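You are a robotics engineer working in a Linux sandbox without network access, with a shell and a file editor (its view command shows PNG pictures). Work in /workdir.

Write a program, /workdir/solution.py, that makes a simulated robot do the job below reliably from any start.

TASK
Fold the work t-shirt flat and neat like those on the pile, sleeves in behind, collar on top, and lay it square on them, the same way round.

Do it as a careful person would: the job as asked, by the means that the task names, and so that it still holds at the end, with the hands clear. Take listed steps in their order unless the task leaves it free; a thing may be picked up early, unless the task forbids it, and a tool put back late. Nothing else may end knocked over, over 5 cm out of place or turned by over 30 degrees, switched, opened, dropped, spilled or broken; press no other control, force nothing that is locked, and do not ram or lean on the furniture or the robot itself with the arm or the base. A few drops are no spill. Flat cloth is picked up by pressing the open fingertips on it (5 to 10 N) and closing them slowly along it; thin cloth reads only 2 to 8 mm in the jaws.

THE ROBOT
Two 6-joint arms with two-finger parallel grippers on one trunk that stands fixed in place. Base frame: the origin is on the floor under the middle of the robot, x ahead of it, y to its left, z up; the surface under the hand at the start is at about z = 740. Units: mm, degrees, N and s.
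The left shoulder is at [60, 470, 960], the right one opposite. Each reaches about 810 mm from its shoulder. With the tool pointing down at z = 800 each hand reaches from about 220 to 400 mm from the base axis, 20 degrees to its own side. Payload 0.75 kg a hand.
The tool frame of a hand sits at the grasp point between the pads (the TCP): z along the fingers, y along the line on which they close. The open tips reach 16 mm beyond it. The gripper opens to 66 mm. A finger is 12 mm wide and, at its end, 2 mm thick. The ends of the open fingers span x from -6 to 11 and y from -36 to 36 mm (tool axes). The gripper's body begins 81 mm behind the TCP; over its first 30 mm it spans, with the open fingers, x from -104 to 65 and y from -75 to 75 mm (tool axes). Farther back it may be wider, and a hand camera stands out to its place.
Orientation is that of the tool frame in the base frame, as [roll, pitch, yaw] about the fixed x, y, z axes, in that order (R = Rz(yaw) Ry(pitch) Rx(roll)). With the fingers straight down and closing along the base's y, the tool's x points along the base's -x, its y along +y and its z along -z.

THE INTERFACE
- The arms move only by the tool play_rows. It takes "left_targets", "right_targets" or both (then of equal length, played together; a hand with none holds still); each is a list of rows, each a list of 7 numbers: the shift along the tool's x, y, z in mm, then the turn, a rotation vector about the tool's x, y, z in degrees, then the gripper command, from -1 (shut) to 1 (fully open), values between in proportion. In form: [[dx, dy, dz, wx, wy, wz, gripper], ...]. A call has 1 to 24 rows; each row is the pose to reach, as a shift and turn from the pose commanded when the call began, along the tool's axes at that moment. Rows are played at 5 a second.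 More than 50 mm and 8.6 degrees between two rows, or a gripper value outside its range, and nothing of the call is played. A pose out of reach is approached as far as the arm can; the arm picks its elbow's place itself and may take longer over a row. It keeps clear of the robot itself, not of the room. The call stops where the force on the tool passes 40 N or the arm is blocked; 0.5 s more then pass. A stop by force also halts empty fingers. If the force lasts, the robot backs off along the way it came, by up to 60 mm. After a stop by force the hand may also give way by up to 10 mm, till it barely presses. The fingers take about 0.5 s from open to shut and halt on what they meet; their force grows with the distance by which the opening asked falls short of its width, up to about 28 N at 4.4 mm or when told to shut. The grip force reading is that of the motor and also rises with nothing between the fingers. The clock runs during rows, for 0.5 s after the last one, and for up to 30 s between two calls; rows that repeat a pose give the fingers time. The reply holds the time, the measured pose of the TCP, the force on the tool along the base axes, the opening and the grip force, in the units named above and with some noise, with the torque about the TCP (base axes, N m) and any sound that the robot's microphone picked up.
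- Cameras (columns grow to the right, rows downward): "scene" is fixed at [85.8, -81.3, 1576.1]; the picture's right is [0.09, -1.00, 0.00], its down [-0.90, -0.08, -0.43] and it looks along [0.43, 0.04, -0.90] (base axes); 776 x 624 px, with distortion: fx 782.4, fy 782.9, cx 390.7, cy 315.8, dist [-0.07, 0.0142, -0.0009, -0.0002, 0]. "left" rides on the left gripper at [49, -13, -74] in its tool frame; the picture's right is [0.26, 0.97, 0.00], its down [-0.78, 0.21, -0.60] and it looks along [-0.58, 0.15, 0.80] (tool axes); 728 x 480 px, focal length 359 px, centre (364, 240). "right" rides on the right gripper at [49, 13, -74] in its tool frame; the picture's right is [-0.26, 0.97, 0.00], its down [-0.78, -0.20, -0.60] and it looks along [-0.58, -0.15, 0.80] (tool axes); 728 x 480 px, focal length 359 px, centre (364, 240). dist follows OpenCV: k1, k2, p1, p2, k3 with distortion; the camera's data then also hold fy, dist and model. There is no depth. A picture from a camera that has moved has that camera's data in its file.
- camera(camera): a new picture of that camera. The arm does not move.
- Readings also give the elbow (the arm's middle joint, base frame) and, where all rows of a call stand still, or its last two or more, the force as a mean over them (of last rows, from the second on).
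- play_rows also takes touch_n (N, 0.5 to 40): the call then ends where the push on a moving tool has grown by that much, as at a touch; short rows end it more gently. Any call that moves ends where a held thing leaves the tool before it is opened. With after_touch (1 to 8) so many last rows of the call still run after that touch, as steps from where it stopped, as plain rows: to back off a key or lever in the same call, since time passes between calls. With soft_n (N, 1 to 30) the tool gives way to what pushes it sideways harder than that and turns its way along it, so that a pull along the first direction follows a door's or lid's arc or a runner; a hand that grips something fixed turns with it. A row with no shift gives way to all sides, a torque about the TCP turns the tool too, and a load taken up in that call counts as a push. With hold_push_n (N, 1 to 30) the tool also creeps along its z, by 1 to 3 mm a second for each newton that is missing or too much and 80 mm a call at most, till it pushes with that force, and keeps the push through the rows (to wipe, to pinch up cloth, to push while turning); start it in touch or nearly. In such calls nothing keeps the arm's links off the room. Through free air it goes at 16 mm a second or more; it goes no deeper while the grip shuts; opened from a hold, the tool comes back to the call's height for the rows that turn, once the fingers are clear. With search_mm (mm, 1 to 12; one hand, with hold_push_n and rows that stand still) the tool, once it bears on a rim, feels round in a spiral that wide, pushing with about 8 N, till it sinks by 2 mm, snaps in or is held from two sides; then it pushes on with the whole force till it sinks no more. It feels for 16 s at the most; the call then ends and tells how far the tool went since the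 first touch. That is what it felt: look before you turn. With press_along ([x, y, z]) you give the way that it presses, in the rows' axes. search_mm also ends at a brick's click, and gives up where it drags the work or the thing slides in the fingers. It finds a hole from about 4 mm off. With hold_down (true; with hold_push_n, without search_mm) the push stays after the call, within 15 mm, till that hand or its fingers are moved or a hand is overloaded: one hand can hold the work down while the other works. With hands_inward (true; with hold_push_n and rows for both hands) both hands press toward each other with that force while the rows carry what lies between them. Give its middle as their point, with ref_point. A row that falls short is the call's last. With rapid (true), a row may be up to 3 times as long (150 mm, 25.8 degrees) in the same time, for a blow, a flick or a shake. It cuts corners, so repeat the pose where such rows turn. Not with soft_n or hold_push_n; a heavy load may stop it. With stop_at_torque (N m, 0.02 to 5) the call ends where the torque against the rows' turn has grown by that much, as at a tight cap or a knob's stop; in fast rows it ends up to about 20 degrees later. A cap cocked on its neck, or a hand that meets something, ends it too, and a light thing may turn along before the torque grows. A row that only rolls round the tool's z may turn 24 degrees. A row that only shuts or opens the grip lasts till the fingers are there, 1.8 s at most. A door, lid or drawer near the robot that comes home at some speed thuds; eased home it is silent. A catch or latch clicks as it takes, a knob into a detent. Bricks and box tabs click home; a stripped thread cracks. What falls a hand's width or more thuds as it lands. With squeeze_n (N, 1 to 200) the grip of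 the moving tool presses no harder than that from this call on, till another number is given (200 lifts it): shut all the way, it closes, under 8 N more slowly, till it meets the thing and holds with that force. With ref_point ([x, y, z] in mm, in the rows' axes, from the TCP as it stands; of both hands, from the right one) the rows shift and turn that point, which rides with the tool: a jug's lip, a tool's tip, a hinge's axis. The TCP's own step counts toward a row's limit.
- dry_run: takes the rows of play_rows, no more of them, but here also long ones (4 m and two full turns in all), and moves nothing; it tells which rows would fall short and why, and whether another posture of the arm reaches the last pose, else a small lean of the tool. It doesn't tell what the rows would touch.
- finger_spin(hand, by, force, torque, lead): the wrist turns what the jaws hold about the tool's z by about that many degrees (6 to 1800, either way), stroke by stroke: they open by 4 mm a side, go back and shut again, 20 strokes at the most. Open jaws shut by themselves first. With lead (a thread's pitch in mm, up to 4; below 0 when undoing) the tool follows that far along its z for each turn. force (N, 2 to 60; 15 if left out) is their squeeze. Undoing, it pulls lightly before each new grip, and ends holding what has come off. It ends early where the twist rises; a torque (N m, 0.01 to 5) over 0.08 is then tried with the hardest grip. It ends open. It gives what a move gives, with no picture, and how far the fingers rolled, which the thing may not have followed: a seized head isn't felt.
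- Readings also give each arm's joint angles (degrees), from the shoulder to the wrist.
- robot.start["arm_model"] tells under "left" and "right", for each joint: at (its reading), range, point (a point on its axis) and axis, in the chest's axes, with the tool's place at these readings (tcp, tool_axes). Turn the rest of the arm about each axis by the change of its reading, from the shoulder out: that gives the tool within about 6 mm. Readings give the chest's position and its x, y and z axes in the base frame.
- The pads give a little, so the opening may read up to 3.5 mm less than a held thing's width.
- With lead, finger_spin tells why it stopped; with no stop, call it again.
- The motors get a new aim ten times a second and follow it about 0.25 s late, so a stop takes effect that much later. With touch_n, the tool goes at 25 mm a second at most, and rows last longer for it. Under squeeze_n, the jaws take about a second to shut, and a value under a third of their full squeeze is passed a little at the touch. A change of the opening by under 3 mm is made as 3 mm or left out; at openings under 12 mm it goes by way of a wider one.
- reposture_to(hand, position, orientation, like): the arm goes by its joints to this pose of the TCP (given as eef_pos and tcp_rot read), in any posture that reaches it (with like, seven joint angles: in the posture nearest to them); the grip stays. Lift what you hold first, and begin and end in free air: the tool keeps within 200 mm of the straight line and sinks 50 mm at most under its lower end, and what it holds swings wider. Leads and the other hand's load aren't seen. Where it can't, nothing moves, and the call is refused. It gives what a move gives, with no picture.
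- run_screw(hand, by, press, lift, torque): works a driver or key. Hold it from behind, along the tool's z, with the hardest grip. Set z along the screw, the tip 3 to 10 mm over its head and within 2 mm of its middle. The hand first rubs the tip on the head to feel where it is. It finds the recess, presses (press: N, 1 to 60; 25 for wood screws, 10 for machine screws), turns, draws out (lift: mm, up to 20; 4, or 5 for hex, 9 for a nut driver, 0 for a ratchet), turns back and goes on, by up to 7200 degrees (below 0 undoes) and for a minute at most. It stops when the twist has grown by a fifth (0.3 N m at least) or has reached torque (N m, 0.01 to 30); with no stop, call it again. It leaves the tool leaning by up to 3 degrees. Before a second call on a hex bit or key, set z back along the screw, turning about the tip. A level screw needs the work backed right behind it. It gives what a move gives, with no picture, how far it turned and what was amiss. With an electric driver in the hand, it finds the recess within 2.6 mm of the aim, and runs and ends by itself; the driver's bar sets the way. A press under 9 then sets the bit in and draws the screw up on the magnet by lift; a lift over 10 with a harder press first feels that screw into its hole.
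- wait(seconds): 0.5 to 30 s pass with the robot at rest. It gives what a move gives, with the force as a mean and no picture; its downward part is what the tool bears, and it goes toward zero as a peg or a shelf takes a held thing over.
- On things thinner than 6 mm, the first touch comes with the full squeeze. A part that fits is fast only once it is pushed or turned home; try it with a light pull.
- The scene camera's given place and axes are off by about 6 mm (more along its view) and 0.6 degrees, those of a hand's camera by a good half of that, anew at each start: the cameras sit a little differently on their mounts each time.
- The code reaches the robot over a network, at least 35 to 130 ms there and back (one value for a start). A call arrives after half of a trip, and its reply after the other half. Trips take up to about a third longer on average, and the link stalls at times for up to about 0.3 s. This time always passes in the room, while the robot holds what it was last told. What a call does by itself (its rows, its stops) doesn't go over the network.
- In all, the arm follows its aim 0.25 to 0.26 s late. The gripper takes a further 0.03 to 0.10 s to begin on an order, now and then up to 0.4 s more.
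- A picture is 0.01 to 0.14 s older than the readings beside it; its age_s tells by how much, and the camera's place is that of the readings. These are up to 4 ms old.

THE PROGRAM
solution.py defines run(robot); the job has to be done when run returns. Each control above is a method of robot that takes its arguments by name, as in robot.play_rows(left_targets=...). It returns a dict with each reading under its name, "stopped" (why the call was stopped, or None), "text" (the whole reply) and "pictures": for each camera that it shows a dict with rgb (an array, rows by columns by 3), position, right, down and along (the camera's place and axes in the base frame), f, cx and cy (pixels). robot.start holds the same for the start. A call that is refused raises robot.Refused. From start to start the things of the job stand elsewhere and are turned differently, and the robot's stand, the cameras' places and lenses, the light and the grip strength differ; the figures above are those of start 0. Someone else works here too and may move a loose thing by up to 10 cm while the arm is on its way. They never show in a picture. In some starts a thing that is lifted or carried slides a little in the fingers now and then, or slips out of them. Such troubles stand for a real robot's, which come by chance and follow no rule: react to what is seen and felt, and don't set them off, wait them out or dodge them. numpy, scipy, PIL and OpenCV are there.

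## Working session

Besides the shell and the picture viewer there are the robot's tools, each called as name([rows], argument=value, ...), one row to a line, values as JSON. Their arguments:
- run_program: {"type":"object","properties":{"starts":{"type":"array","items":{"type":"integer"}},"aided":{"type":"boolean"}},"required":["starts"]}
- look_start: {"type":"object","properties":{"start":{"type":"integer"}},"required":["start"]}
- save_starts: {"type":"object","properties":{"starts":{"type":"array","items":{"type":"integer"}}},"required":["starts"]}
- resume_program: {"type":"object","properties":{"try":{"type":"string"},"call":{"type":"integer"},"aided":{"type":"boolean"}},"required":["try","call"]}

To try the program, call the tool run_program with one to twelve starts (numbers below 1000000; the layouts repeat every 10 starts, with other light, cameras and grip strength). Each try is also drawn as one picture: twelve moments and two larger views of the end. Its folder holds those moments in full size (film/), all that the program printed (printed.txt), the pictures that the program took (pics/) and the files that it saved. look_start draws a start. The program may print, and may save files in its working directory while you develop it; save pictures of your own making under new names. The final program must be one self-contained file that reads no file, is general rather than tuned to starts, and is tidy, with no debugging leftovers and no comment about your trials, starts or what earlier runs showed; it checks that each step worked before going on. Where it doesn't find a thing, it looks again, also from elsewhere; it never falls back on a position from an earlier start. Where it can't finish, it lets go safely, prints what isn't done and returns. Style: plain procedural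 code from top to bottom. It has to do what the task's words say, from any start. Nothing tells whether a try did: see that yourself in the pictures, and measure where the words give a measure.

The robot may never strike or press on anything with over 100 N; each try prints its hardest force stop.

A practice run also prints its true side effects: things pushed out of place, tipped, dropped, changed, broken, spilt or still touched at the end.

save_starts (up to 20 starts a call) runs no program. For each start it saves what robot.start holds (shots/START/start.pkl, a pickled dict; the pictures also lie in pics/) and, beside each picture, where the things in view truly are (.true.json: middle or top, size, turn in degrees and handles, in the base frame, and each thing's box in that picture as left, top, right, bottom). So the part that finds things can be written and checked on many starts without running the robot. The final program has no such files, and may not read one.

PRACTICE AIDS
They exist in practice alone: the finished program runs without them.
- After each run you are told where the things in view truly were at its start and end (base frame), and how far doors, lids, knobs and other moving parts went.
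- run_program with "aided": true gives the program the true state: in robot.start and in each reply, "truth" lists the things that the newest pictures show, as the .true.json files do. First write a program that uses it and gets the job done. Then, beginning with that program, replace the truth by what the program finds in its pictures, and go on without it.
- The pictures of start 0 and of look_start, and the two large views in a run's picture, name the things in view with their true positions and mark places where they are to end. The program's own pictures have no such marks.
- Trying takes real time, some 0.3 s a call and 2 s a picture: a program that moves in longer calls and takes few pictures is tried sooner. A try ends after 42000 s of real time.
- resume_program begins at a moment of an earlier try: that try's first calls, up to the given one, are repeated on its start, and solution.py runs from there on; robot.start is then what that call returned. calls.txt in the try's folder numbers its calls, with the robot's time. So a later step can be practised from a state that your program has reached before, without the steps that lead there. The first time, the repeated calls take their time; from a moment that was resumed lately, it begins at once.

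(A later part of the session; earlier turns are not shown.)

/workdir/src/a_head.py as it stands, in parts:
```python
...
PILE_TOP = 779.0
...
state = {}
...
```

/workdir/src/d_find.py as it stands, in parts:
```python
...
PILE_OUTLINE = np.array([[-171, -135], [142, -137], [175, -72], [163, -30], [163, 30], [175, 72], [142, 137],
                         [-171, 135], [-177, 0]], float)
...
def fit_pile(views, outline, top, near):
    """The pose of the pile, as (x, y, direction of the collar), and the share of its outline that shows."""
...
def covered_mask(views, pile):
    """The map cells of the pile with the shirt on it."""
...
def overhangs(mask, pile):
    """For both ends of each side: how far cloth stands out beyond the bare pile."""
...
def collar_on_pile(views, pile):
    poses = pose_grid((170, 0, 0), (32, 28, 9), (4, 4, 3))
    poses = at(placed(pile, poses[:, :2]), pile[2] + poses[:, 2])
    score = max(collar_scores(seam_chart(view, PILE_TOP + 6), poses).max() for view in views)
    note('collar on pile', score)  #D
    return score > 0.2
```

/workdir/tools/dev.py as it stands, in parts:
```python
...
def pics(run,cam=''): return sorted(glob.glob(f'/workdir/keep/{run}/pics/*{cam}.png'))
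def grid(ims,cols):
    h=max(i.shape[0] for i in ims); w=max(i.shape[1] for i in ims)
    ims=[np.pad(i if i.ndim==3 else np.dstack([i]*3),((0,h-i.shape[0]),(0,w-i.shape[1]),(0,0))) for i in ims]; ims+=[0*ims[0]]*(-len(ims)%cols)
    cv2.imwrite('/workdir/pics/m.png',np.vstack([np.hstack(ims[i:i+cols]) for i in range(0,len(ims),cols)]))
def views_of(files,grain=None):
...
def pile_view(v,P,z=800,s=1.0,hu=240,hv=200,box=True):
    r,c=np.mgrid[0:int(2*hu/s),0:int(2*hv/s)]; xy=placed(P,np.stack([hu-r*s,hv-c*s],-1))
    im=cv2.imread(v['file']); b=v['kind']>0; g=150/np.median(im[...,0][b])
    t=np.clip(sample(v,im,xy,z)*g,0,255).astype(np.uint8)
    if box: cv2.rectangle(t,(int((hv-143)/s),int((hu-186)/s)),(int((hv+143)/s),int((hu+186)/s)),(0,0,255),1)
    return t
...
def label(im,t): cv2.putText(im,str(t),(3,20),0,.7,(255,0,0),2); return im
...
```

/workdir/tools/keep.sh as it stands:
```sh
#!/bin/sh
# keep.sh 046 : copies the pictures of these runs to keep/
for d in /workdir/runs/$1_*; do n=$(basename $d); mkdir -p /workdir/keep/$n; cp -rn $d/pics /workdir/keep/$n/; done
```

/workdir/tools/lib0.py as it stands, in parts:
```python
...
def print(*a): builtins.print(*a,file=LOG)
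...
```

run_program(starts=[114,115,116,117,118,119,120,121,122,123])

```text
start 114: the program ran to its end; ended at 379 s after 209 calls; force stops 0; side effects: none; picture: runs/059_start114/film.png
truly, at the start (base frame, mm): work t-shirt middle [444.0, 129.0, 782.0], its own corners (two of the hem, then the upper outer ends) [[434.0, 192.0, 742.0], [358.0, 159.0, 741.0], [460.0, 59.0, 741.0], [382.0, 270.0, 741.0]], the middle of its top edge [471.0, 125.0, 748.0], 13% lying open; folded work shirt middle [452.0, -245.0, 769.0], turned -80.0 degrees; folded work shirt middle [457.0, -244.0, 749.0], turned -82.0 degrees
truly, at the end (base frame, mm): work t-shirt middle [418.0, -272.0, 789.0], its own corners (two of the hem, then the upper outer ends) [[540.0, -222.0, 781.0], [559.0, -312.0, 781.0], [483.0, -240.0, 782.0], [437.0, -296.0, 784.0]], the middle of its top edge [609.0, -267.0, 781.0], 30% lying open

start 115: the program ran to its end; ended at 450 s after 257 calls; force stops 0; side effects: none; picture: runs/059_start115/film.png
truly, at the start (base frame, mm): work t-shirt middle [418.0, -7.0, 782.0], its own corners (two of the hem, then the upper outer ends) [[408.0, 55.0, 742.0], [332.0, 23.0, 741.0], [435.0, -77.0, 741.0], [355.0, 133.0, 741.0]], the middle of its top edge [445.0, -11.0, 748.0], 13% lying open; folded work shirt middle [385.0, -465.0, 769.0], turned -87.0 degrees; folded work shirt middle [390.0, -471.0, 749.0], turned -90.0 degrees
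truly, at the end (base frame, mm): work t-shirt middle [372.0, -460.0, 790.0], its own corners (two of the hem, then the upper outer ends) [[507.0, -445.0, 781.0], [507.0, -500.0, 781.0], [448.0, -415.0, 780.0], [418.0, -476.0, 797.0]], the middle of its top edge [560.0, -494.0, 781.0], 29% lying open

start 116: the program ran to its end; ended at 329 s after 187 calls; force stops 0; side effects: none; picture: runs/059_start116/film.png
truly, at the start (base frame, mm): work t-shirt middle [414.0, -26.0, 782.0], its own corners (two of the hem, then the upper outer ends) [[418.0, 37.0, 742.0], [336.0, 22.0, 741.0], [415.0, -99.0, 741.0], [384.0, 124.0, 741.0]], the middle of its top edge [440.0, -36.0, 746.0], 13% lying open; folded work shirt middle [403.0, -433.0, 769.0], turned -98.0 degrees; folded work shirt middle [407.0, -444.0, 749.0], turned -101.0 degrees
truly, at the end (base frame, mm): work t-shirt middle [398.0, -421.0, 789.0], its own corners (two of the hem, then the upper outer ends) [[521.0, -366.0, 782.0], [524.0, -463.0, 781.0], [483.0, -377.0, 780.0], [429.0, -461.0, 788.0]], the middle of its top edge [594.0, -439.0, 781.0], 30% lying open

start 117: the program ran to its end; ended at 296 s after 167 calls; force stops 0; side effects: none; picture: runs/059_start117/film.png
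truly, at the start (base frame, mm): work t-shirt middle [376.0, 81.0, 782.0], its own corners (two of the hem, then the upper outer ends) [[364.0, 143.0, 742.0], [289.0, 108.0, 741.0], [395.0, 11.0, 741.0], [310.0, 219.0, 741.0]], the middle of its top edge [404.0, 78.0, 748.0], 13% lying open; folded work shirt middle [405.0, -367.0, 769.0], turned -103.0 degrees; folded work shirt middle [407.0, -373.0, 749.0], turned -105.0 degrees
truly, at the end (base frame, mm): work t-shirt middle [391.0, -367.0, 789.0], its own corners (two of the hem, then the upper outer ends) [[523.0, -344.0, 783.0], [527.0, -429.0, 781.0], [452.0, -310.0, 780.0], [449.0, -426.0, 788.0]], the middle of its top edge [578.0, -395.0, 781.0], 30% lying open

start 118: the program ran to its end; ended at 361 s after 199 calls; force stops 0; side effects: none; picture: runs/059_start118/film.png
truly, at the start (base frame, mm): work t-shirt middle [394.0, -4.0, 782.0], its own corners (two of the hem, then the upper outer ends) [[388.0, 59.0, 742.0], [310.0, 31.0, 741.0], [407.0, -75.0, 741.0], [340.0, 140.0, 741.0]], the middle of its top edge [421.0, -9.0, 748.0], 13% lying open; folded work shirt middle [411.0, -416.0, 769.0], turned -78.0 degrees; folded work shirt middle [416.0, -417.0, 749.0], turned -81.0 degrees
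truly, at the end (base frame, mm): work t-shirt middle [386.0, -391.0, 789.0], its own corners (two of the hem, then the upper outer ends) [[541.0, -298.0, 781.0], [515.0, -374.0, 780.0], [454.0, -321.0, 780.0], [406.0, -421.0, 788.0]], the middle of its top edge [572.0, -400.0, 781.0], 29% lying open

start 119: the program ran to its end; ended at 307 s after 167 calls; force stops 0; side effects: none; picture: runs/059_start119/film.png
truly, at the start (base frame, mm): work t-shirt middle [478.0, 14.0, 782.0], its own corners (two of the hem, then the upper outer ends) [[463.0, 76.0, 742.0], [390.0, 38.0, 741.0], [499.0, -55.0, 741.0], [406.0, 150.0, 741.0]], the middle of its top edge [505.0, 12.0, 748.0], 13% lying open; folded work shirt middle [455.0, -424.0, 769.0], turned -100.0 degrees; folded work shirt middle [458.0, -433.0, 749.0], turned -103.0 degrees
truly, at the end (base frame, mm): work t-shirt middle [422.0, -433.0, 790.0], its own corners (two of the hem, then the upper outer ends) [[577.0, -417.0, 781.0], [545.0, -500.0, 781.0], [494.0, -390.0, 780.0], [453.0, -490.0, 789.0]], the middle of its top edge [591.0, -520.0, 781.0], 29% lying open

start 120: the program ran to its end; ended at 367 s after 203 calls; force stops 0; side effects: none; picture: runs/059_start120/film.png
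truly, at the start (base frame, mm): work t-shirt middle [479.0, -78.0, 782.0], its own corners (two of the hem, then the upper outer ends) [[448.0, -24.0, 742.0], [388.0, -80.0, 741.0], [519.0, -139.0, 741.0], [373.0, 32.0, 741.0]], the middle of its top edge [506.0, -73.0, 748.0], 13% lying open; folded work shirt middle [501.0, -427.0, 769.0], turned -69.0 degrees; folded work shirt middle [505.0, -438.0, 749.0], turned -71.0 degrees
truly, at the end (base frame, mm): work t-shirt middle [465.0, -432.0, 790.0], its own corners (two of the hem, then the upper outer ends) [[562.0, -323.0, 781.0], [607.0, -406.0, 781.0], [510.0, -356.0, 780.0], [514.0, -455.0, 789.0]], the middle of its top edge [631.0, -347.0, 781.0], 29% lying open

start 121: the program ran to its end; ended at 1716 s after 973 calls; force stops 0; side effects: none; picture: runs/059_start121/film.png
truly, at the start (base frame, mm): work t-shirt middle [374.0, 172.0, 782.0], its own corners (two of the hem, then the upper outer ends) [[331.0, 218.0, 742.0], [286.0, 149.0, 741.0], [427.0, 123.0, 741.0], [245.0, 254.0, 741.0]], the middle of its top edge [399.0, 183.0, 748.0], 13% lying open; folded work shirt middle [399.0, -268.0, 769.0], turned -80.0 degrees; folded work shirt middle [404.0, -267.0, 749.0], turned -83.0 degrees
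truly, at the end (base frame, mm): work t-shirt middle [314.0, 204.0, 765.0], its own corners (two of the hem, then the upper outer ends) [[405.0, 370.0, 769.0], [296.0, 10.0, 768.0], [280.0, 420.0, 757.0], [289.0, 38.0, 783.0]], the middle of its top edge [344.0, 306.0, 767.0], 20% lying open
The shirt is not folded on the pile: stopped in row 19 (right hand): the held thing left the tool; the commanded pose is now the measured one.

start 122: the program ran to its end; ended at 460 s after 250 calls; force stops 0; side effects: none; picture: runs/059_start122/film.png
truly, at the start (base frame, mm): work t-shirt middle [353.0, 138.0, 782.0], its own corners (two of the hem, then the upper outer ends) [[338.0, 200.0, 742.0], [265.0, 161.0, 741.0], [375.0, 69.0, 741.0], [280.0, 273.0, 741.0]], the middle of its top edge [380.0, 136.0, 748.0], 13% lying open; folded work shirt middle [399.0, -308.0, 769.0], turned -74.0 degrees; folded work shirt middle [404.0, -314.0, 749.0], turned -76.0 degrees
truly, at the end (base frame, mm): work t-shirt middle [392.0, -325.0, 790.0], its own corners (two of the hem, then the upper outer ends) [[509.0, -226.0, 781.0], [527.0, -293.0, 781.0], [428.0, -250.0, 780.0], [442.0, -346.0, 789.0]], the middle of its top edge [567.0, -275.0, 781.0], 29% lying open

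start 123: the program ran to its end; ended at 301 s after 166 calls; force stops 0; side effects: none; picture: runs/059_start123/film.png
truly, at the start (base frame, mm): work t-shirt middle [439.0, -140.0, 782.0], its own corners (two of the hem, then the upper outer ends) [[433.0, -77.0, 742.0], [355.0, -103.0, 741.0], [450.0, -211.0, 741.0], [388.0, 5.0, 741.0]], the middle of its top edge [466.0, -146.0, 748.0], 13% lying open; folded work shirt middle [491.0, -438.0, 769.0], turned -102.0 degrees; folded work shirt middle [493.0, -444.0, 749.0], turned -105.0 degrees
truly, at the end (base frame, mm): work t-shirt middle [468.0, -441.0, 790.0], its own corners (two of the hem, then the upper outer ends) [[628.0, -408.0, 783.0], [564.0, -469.0, 785.0], [564.0, -406.0, 780.0], [498.0, -474.0, 792.0]], the middle of its top edge [656.0, -516.0, 781.0], 31% lying open
```

```bash
cd /workdir && cp solution.py final_059.py && tools/keep.sh 059; ls runs/059_start114 runs/059_start114/film; ls keep/059_start121/pics/*.png | wc -l; cat tools/dev.py; cat tools/seq.py
```

```text
runs/059_start114:
calls.txt
film
film.png
pics
printed.txt
solution.py

runs/059_start114/film:
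00_0s.png
01_29s.png
02_53s.png
03_83s.png
04_104s.png
05_135s.png
06_178s.png
07_206s.png
08_238s.png
09_304s.png
10_334s.png
11_379s.png
295
import glob,json,os,re,time,sys
for f in sorted(glob.glob('/workdir/src/[a-y]_*.py')): exec(compile(open(f).read(),f,'exec'))
np.set_printoptions(suppress=True,linewidth=200,precision=1)
def picture(f):
    f=f.replace('.png',''); c=json.load(open(f+'.json')); c['rgb']=cv2.imread(f+'.png')[...,::-1].copy(); return c
def pics(run,cam=''): return sorted(glob.glob(f'/workdir/keep/{run}/pics/*{cam}.png'))
def grid(ims,cols):
    h=max(i.shape[0] for i in ims); w=max(i.shape[1] for i in ims)
    ims=[np.pad(i if i.ndim==3 else np.dstack([i]*3),((0,h-i.shape[0]),(0,w-i.shape[1]),(0,0))) for i in ims]; ims+=[0*ims[0]]*(-len(ims)%cols)
    cv2.imwrite('/workdir/pics/m.png',np.vstack([np.hstack(ims[i:i+cols]) for i in range(0,len(ims),cols)]))
def views_of(files,grain=None):
    state.setdefault('change',{h:np.zeros(6) for h in HANDS})
    out=[]; state['grain']=np.zeros(MAP_XY.shape[:2],np.float32) if grain is None else grain
    class R:
        def camera(s,camera): return {'pictures':{camera:picture(f)}}
    state['robot']=R()
    for f in files:
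        v=take_view(f[:-4].split('_')[-1])
        if v is not None: v['file']=f; out.append(v)
    return out
def trace_picture(*a): pass
def photo(views,z=745):
    out=np.zeros(MAP_XY.shape[:2]+(3,),np.uint8); have=np.zeros(MAP_XY.shape[:2],bool)
    for v in views:
        im=cv2.imread(v['file']); k=sample(v,np.abs(v['kind']),MAP_XY,z); k=cv2.morphologyEx((k>.5).astype(np.uint8),cv2.MORPH_CLOSE,disc(3))>0
        b=v['kind']>0; g=130/np.median(im[...,0][b]) if b.any() else 1
        t=np.clip(sample(v,im,MAP_XY,z)*g,0,255).astype(np.uint8); m=(k&~have)|(~have&(out.sum(2)==0)); out[m]=t[m]; have|=k
    return out
def px(p): return tuple(int(round(x)) for x in cell_of(p)[::-1])
def poly(im,P,c=(0,0,255),closed=True): cv2.polylines(im,[np.array([px(p) for p in P])],closed,c,1)

def note(*a): pass
def trace_move(*a): pass
def checkpoint(*a): pass
import pickle,zlib
def load_ck(run,name):
    f=sorted(glob.glob(f'/workdir/runs/{run}/ck_{name}*.bin'),key=lambda f:int(f[:-4].split('_')[-1]))[-1]
    state.update(pickle.loads(zlib.decompress(open(f,'rb').read()))); state['grain']=state['grain'].astype(np.float32)/30
    return int(f[:-4].split('_')[-1])
def last_look(run,k=-1):
    F=pics(run); i=[i for i,f in enumerate(F) if 'scene' in f and '/000_' not in f][k]; return [f for f in F[i:i+4] if f==F[i] or 'scene' not in f][:3+(len(F)>i+3 and int(F[i+3].split('/')[-1][:3])-int(F[i+2].split('/')[-1][:3])<=3 and 'left' in F[i+3])]
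def look_views(run,name,k=-1):
    load_ck(run,name); return views_of(last_look(run,k),state['grain'])
def mark(im,t):
    for i,c in enumerate(t['own_corners']): cv2.circle(im,px(c[:2]),3,(0,255,255) if i<2 else (0,0,255),-1)
    cv2.circle(im,px(t['neck'][:2]),3,(0,255,0),-1)
def look_at(run,ck):
    """views of the last look before this checkpoint"""
    n=load_ck(run,ck); L=[l.split() for l in open(f'/workdir/runs/{run}/log.txt') if re.match(r' #\d+ picture',l)]
    F=pics(run)[-len(L):]; idx=[i for i,l in enumerate(L) if int(l[0][1:])<=n]; i=max(i for i in idx if L[i][2]=='scene')
    return views_of([F[k] for k in idx if i<=k<i+4 and int(L[k][0][1:])-int(L[i][0][1:])<=4],state['grain'])
def pile_view(v,P,z=800,s=1.0,hu=240,hv=200,box=True):
    r,c=np.mgrid[0:int(2*hu/s),0:int(2*hv/s)]; xy=placed(P,np.stack([hu-r*s,hv-c*s],-1))
    im=cv2.imread(v['file']); b=v['kind']>0; g=150/np.median(im[...,0][b])
    t=np.clip(sample(v,im,xy,z)*g,0,255).astype(np.uint8)
    if box: cv2.rectangle(t,(int((hv-143)/s),int((hu-186)/s)),(int((hv+143)/s),int((hu+186)/s)),(0,0,255),1)
    return t
def looks(run):
    """every look of a run: (call number, files, true own corners + neck)"""
    lines=open(f'/workdir/runs/{run}/log.txt').read().split('\n'); L=[(i,l.split()) for i,l in enumerate(lines) if re.match(r' #\d+ picture',l)]
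    F=pics(run)[-len(L):]; out=[]
    for k,(i,l) in enumerate(L):
        if l[2]=='scene':
            n=int(l[0][1:]); ks=[k]
            for j in range(k+1,min(k+4,len(L))):
                if L[j][1][2]=='scene' or int(L[j][1][0][1:])-n>(2 if j<k+3 else 4) or (j==k+3 and L[j][1][2]!='left'): break
                ks.append(j)
            m=re.match(r'  TRUE shirt (\[\[.*?\]\]) (\[.*?\])',lines[i+1])
            out.append((n,[F[j] for j in ks],m and {'own_corners':eval(m[1]),'neck':eval(m[2])}))
    return out
def last_grain(run):
    f=max(glob.glob(f'/workdir/runs/{run}/ck_*.bin'),key=lambda f:int(f[:-4].split('_')[-1])); state.update(pickle.loads(zlib.decompress(open(f,'rb').read()))); state['grain']=state['grain'].astype(np.float32)/30; return state['grain']
def label(im,t): cv2.putText(im,str(t),(3,20),0,.7,(255,0,0),2); return im
def mark(im,t):
    if not t: return
    for i,c in enumerate(t['own_corners']): cv2.circle(im,px(c[:2]),3,(0,255,255) if i<2 else (0,0,255),-1); cv2.putText(im,str(i),px(c[:2]),0,.45,(255,255,255),1)
    cv2.circle(im,px(t['neck'][:2]),3,(0,255,0),-1)
def shirt_looks(run):
    """every see_shirt of a run: (call, files, truth, later pinch places)"""
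    lines=open(f'/workdir/runs/{run}/log.txt').read().split('\n'); L=[(i,l.split()) for i,l in enumerate(lines) if re.match(r' #\d+ picture',l)]
    F=pics(run)[-len(L):]; out=[]
    for k,(i,l) in enumerate(L):
        if l[2]=='left' and re.search(r'l \[ *390 +470 +1290',lines[i-1]):
            j=max(j for j in range(k) if L[j][1][2]=='scene')
            m=re.match(r'  TRUE shirt (\[\[.*?\]\]) (\[.*?\])',lines[L[j][0]+1])
            P=[]
            for a in range(i+1,len(lines)):
                if 'picture' in lines[a]:
                    P=[np.array(re.search(r'\[(.*?)\]',b)[1].split(),float) for b in lines[a-2:a] if re.match(r' #\d+ t',b)]; break
            out.append((int(L[j][1][0][1:]),F[j:k+1],m and {'own_corners':eval(m[1]),'neck':eval(m[2])},P))
    return out
# seq.py cols runs... : top views of each look at the shirt
exec(open('/workdir/tools/dev.py').read())
from multiprocessing import Pool
def one(run):
    g=last_grain(run); ims=[]; last=None
    for n,F,t,P in shirt_looks(run)[1:]:
        if t and last and np.abs(np.array(t['own_corners'])-last['own_corners']).max()<8: continue
        last=t
        im=photo(views_of(F,g)); mark(im,t)
        for p in P: cv2.drawMarker(im,px(p[:2]),(255,0,255),cv2.MARKER_CROSS,12,2)
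        ims.append(label(im[100:410,120:580].copy(),run[9:]+f" #{n}"))
    return ims
c=int(sys.argv[1]); f=min(1,1900/460/c); grid([cv2.resize(i,None,fx=f,fy=f,interpolation=cv2.INTER_AREA) for i in sum(Pool(2).map(one,sys.argv[2:]),[])],c)
```

View /workdir/runs/059_start114/film.png

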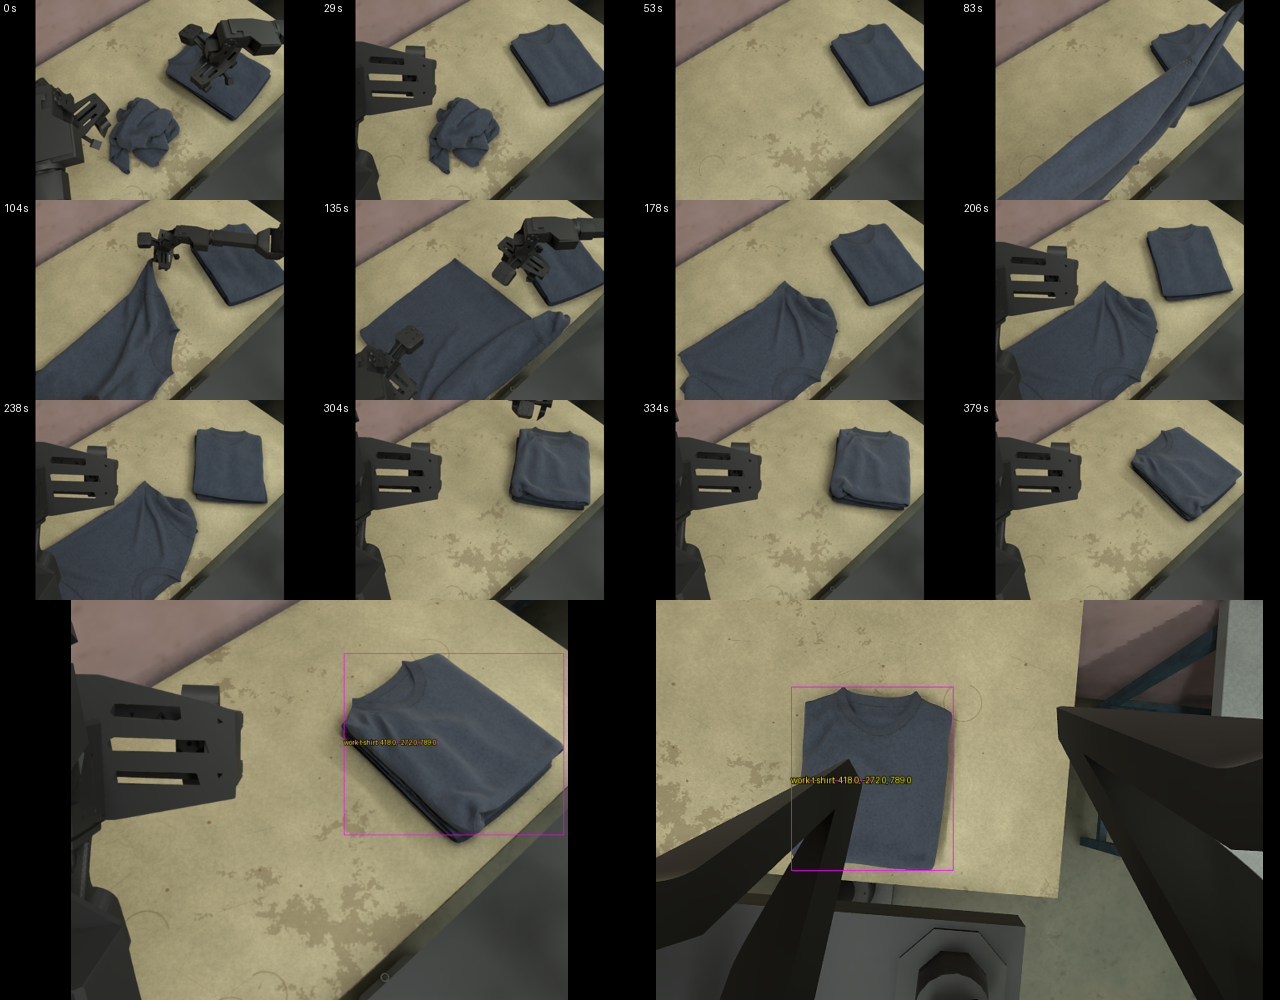

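```bash
cd /workdir && cat > tools/ends.py <<'E'
# ends.py runs : crops of the two large end views
import sys,cv2,numpy as np
ims=[]
for run in sys.argv[1:]:
    im=cv2.imread(f'/workdir/runs/{run}/film.png')[600:]
    for part in (im[:,:640],im[:,640:]):
        m=(part[...,0]>200)&(part[...,2]>200)&(part[...,1]<80); r,c=np.nonzero(m)
        cy,cx=((r.min()+r.max())//2,(c.min()+c.max())//2) if len(r) else (200,320)
        t=cv2.getRectSubPix(part,(260,240),(float(cx),float(cy))); t=cv2.resize(np.clip(t*1.5,0,255).astype(np.uint8),None,fx=1.8,fy=1.8,interpolation=cv2.INTER_CUBIC)
        cv2.putText(t,run[9:],(3,20),0,.7,(255,0,0),2); ims.append(t)
ims+=[0*ims[0]]*(-len(ims)%4)
cv2.imwrite('/workdir/pics/m.png',np.vstack([np.hstack(ims[i:i+4]) for i in range(0,len(ims),4)]))
E
python3 tools/ends.py 059_start11[5-9] 2>/dev/null; python3 tools/ends.py 059_start115 059_start116 059_start117 059_start118 059_start119 059_start120 059_start122 059_start123; cp pics/m.png pics/m1.png
cat > tools/scenes.py <<'E'
# scenes.py run cols [from to] : all scene pictures of a run
exec(open('/workdir/tools/dev.py').read())
F=pics(sys.argv[1],'scene'); c=int(sys.argv[2]); print(len(F))
if len(sys.argv)>3: F=F[int(sys.argv[3]):int(sys.argv[4])]
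f=1900/c/776; grid([label(cv2.resize(cv2.imread(x)[100:],None,fx=f,fy=f,interpolation=cv2.INTER_AREA),x.split('/')[-1][:3]) for x in F],c)
E
python3 tools/scenes.py 059_start121 8
```

```text
68
```

View /workdir/pics/m1.png

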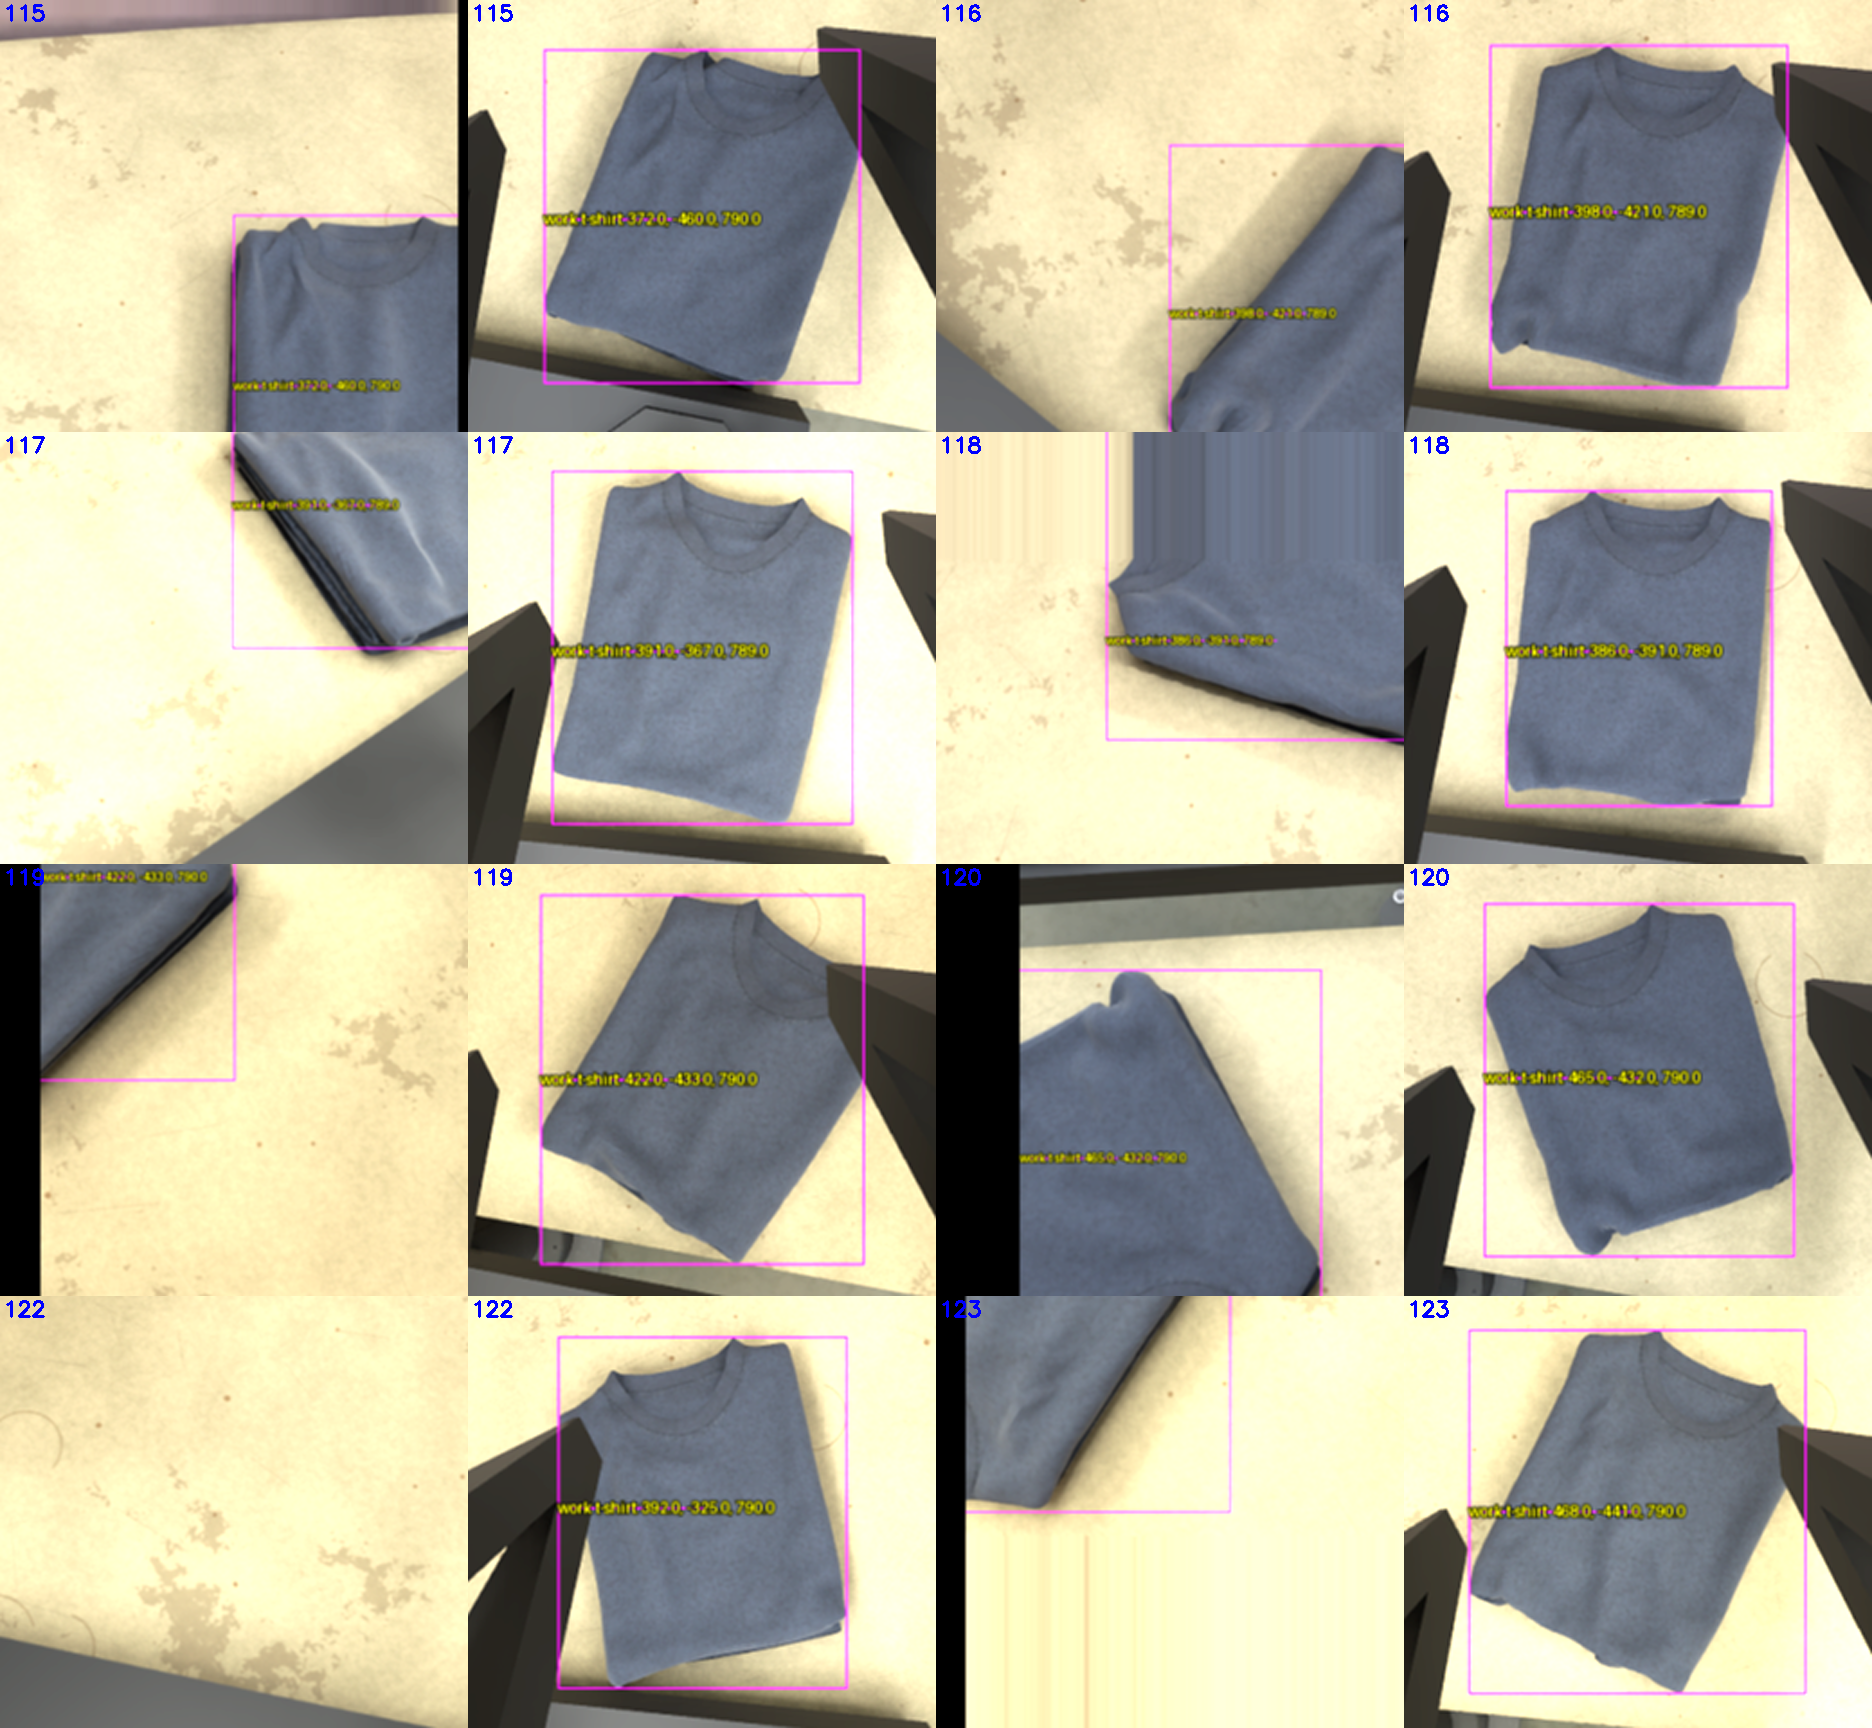

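View /workdir/pics/m.png

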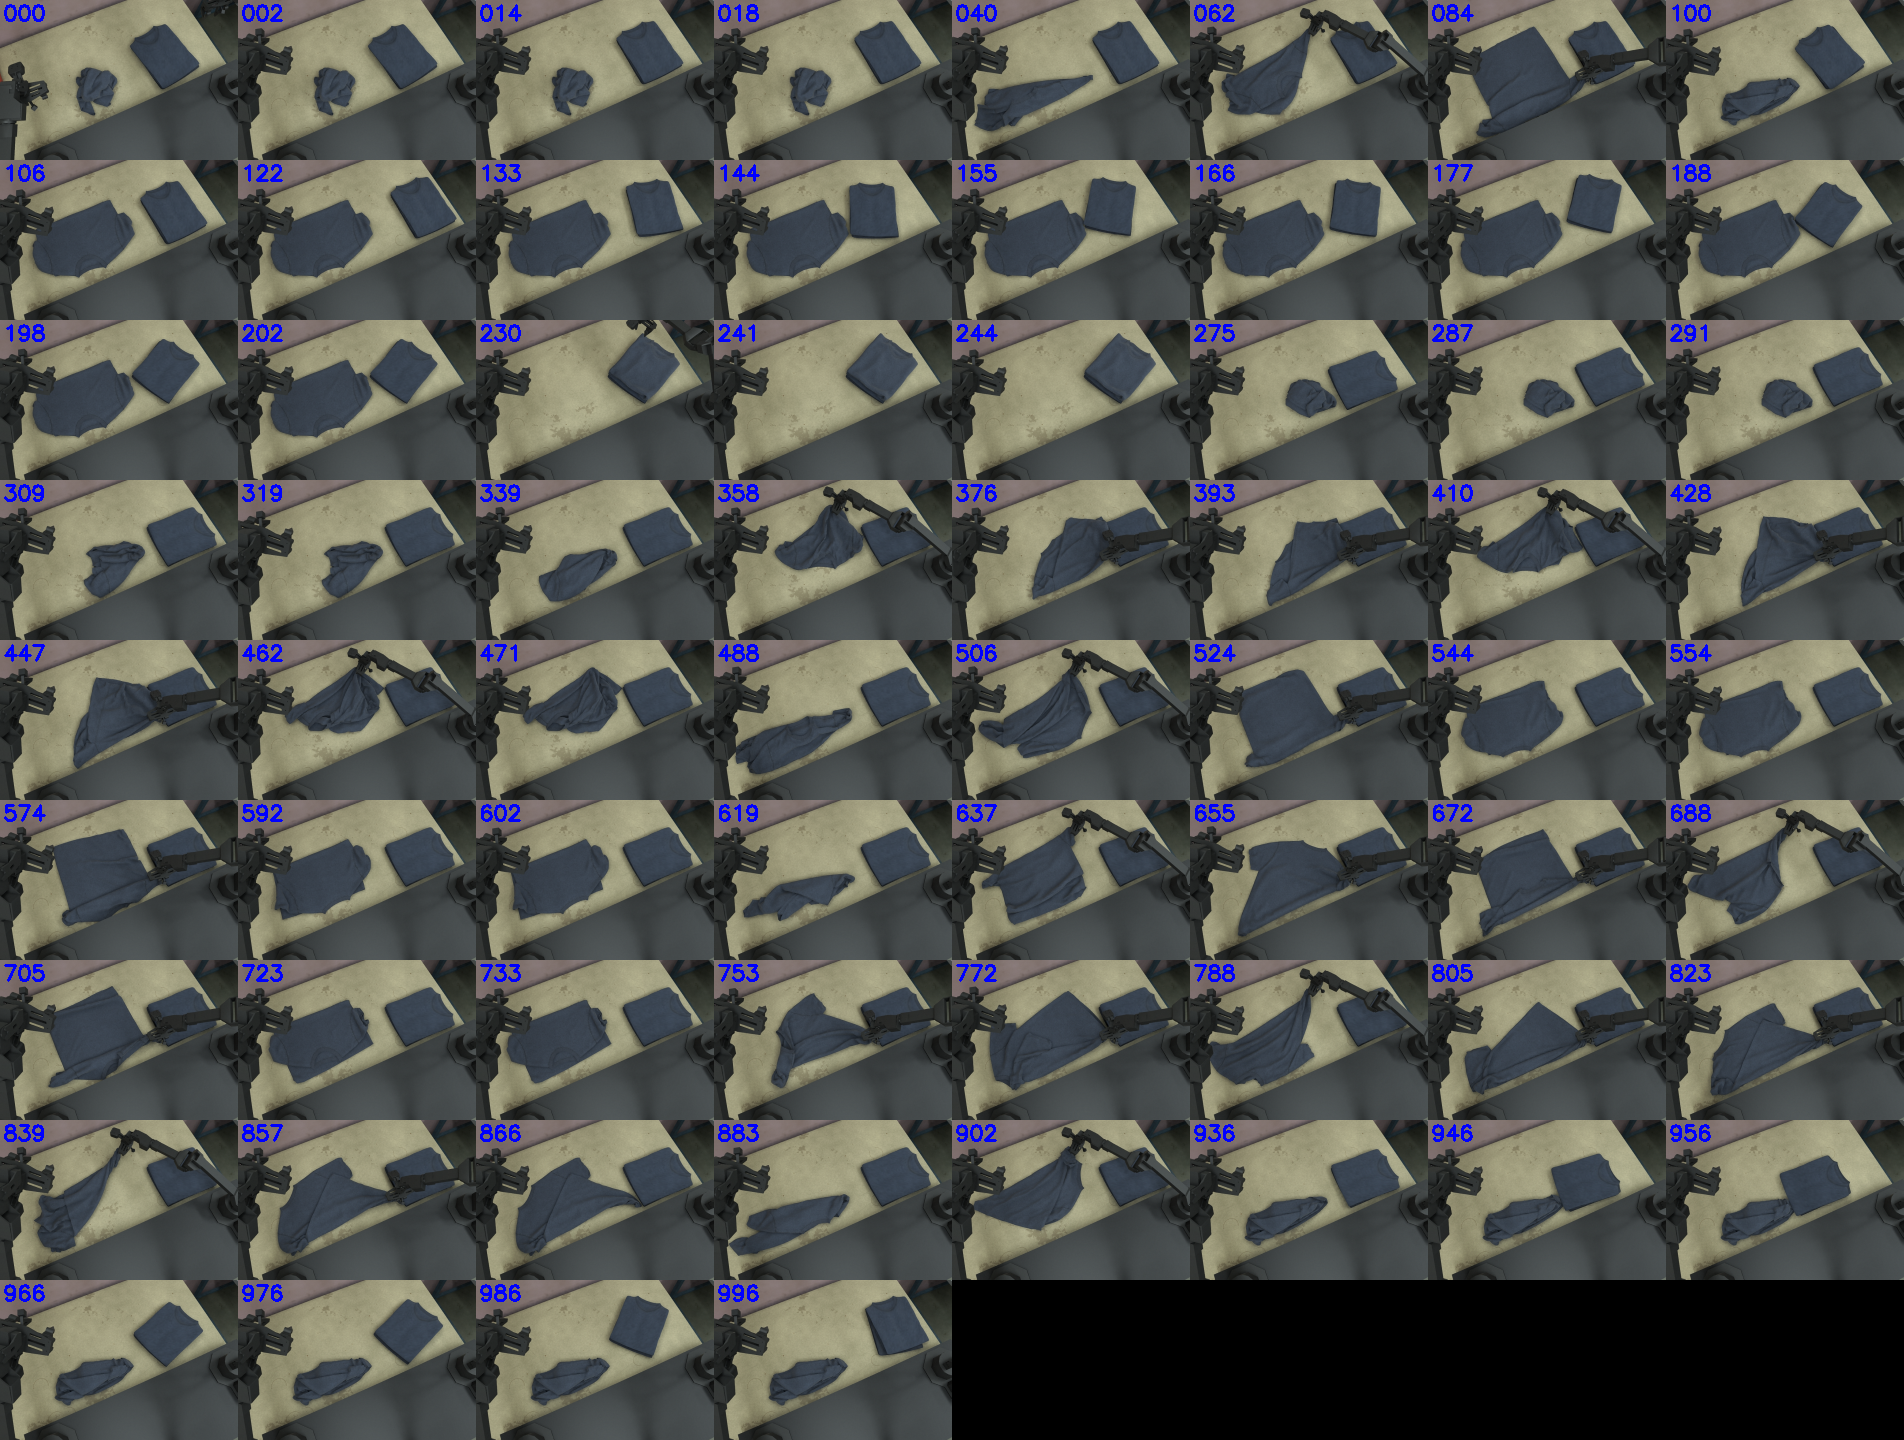

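```bash
cd /workdir && python3 - <<'E'
s=open('tools/dev.py').read()
s=s.replace("return sorted(glob.glob(f'/workdir/keep/{run}/pics/*{cam}.png'))","return sorted(glob.glob(f'/workdir/keep/{run}/pics/*{cam}.png'),key=num)\ndef num(f): return int(f.split('/')[-1].split('_')[0])")
open('tools/dev.py','w').write(s)
E
ls keep/059_start121/pics/*.png | sed 's/.*\///;s/.png//' | sort -n | tr '\n' ' ' | cut -c1-1500; cat > /tmp/t.py <<'E'
exec(open('/workdir/tools/dev.py').read())
note=print
run='059_start121'; F=pics(run)
V=views_of([f for f in F if 0<num(f)<=245])
pickle.dump(state['grain'],open('/tmp/g121.pk','wb'))
by=lambda a,b:[v for v in V if a<=num(v['file'])<=b]
P,s=fit_pile(by(202,204),PILE_OUTLINE,PILE_TOP,np.array([440,-300,-50.])); print(P,s)
R=[v for v in by(241,245) if 'right' in v['file']]
m=covered_mask(R,P); print(overhangs(m,P)); collar_on_pile(R,P)
grid([label(pile_view(v,P,792,s=.85),num(v['file'])) for v in by(202,204)+by(230,245)],4)
E
python3 /tmp/t.py
```

```text
000_left 000_right 000_scene 002_scene 003_left 004_right 008_right 014_scene 015_left 016_right 018_scene 019_left 020_right 022_left 026_left 040_scene 041_left 042_right 044_left 048_right 049_left 062_scene 063_left 065_left 069_left 084_scene 085_left 087_left 092_left 093_right 106_scene 107_left 108_right 110_left 114_right 116_right 122_scene 123_left 124_right 127_right 133_scene 134_left 135_right 138_right 144_scene 145_left 146_right 149_right 155_scene 156_left 157_right 160_right 166_scene 167_left 168_right 171_right 177_scene 178_left 179_right 182_right 188_scene 189_left 190_right 193_right 198_scene 199_left 200_right 202_scene 203_left 204_right 206_left 209_left 210_right 215_left 216_right 230_scene 231_left 241_scene 242_right 244_scene 245_right 252_right 270_right 275_scene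 276_left 277_right 280_right 282_right 287_scene 288_left 289_right 291_scene 292_left 293_right 295_left 298_left 309_scene 310_left 311_right 313_left 319_scene 320_left 321_right 323_left 326_left 328_left 339_scene 340_left 341_right 343_left 346_right 347_left 358_scene 359_left 361_left 364_left 376_scene 377_left 379_left 382_left 393_scene 394_left 396_left 399_left 410_scene 411_left 413_left 416_left 428_scene 429_left 431_left 434_left 447_scene 448_left 450_left 453_left 462_scene 463_left 465_left 471_scene 472_left 473_right 475_left 478_left 488_scene 489_left 490_right 492_left 495_right 496_left 506_scene 507_left 509_left 512_left 524_scene 525_left 527_left 531_l
[ 417.5 -339.   -63.5] 0.6469327
[np.float64(30.0), np.float64(18.2), np.float64(6.849999999999998), np.float64(8.0), np.float64(10.75), np.float64(3.75), np.float64(23.0), np.float64(19.0)]
collar on pile 0.3907596245242339
```

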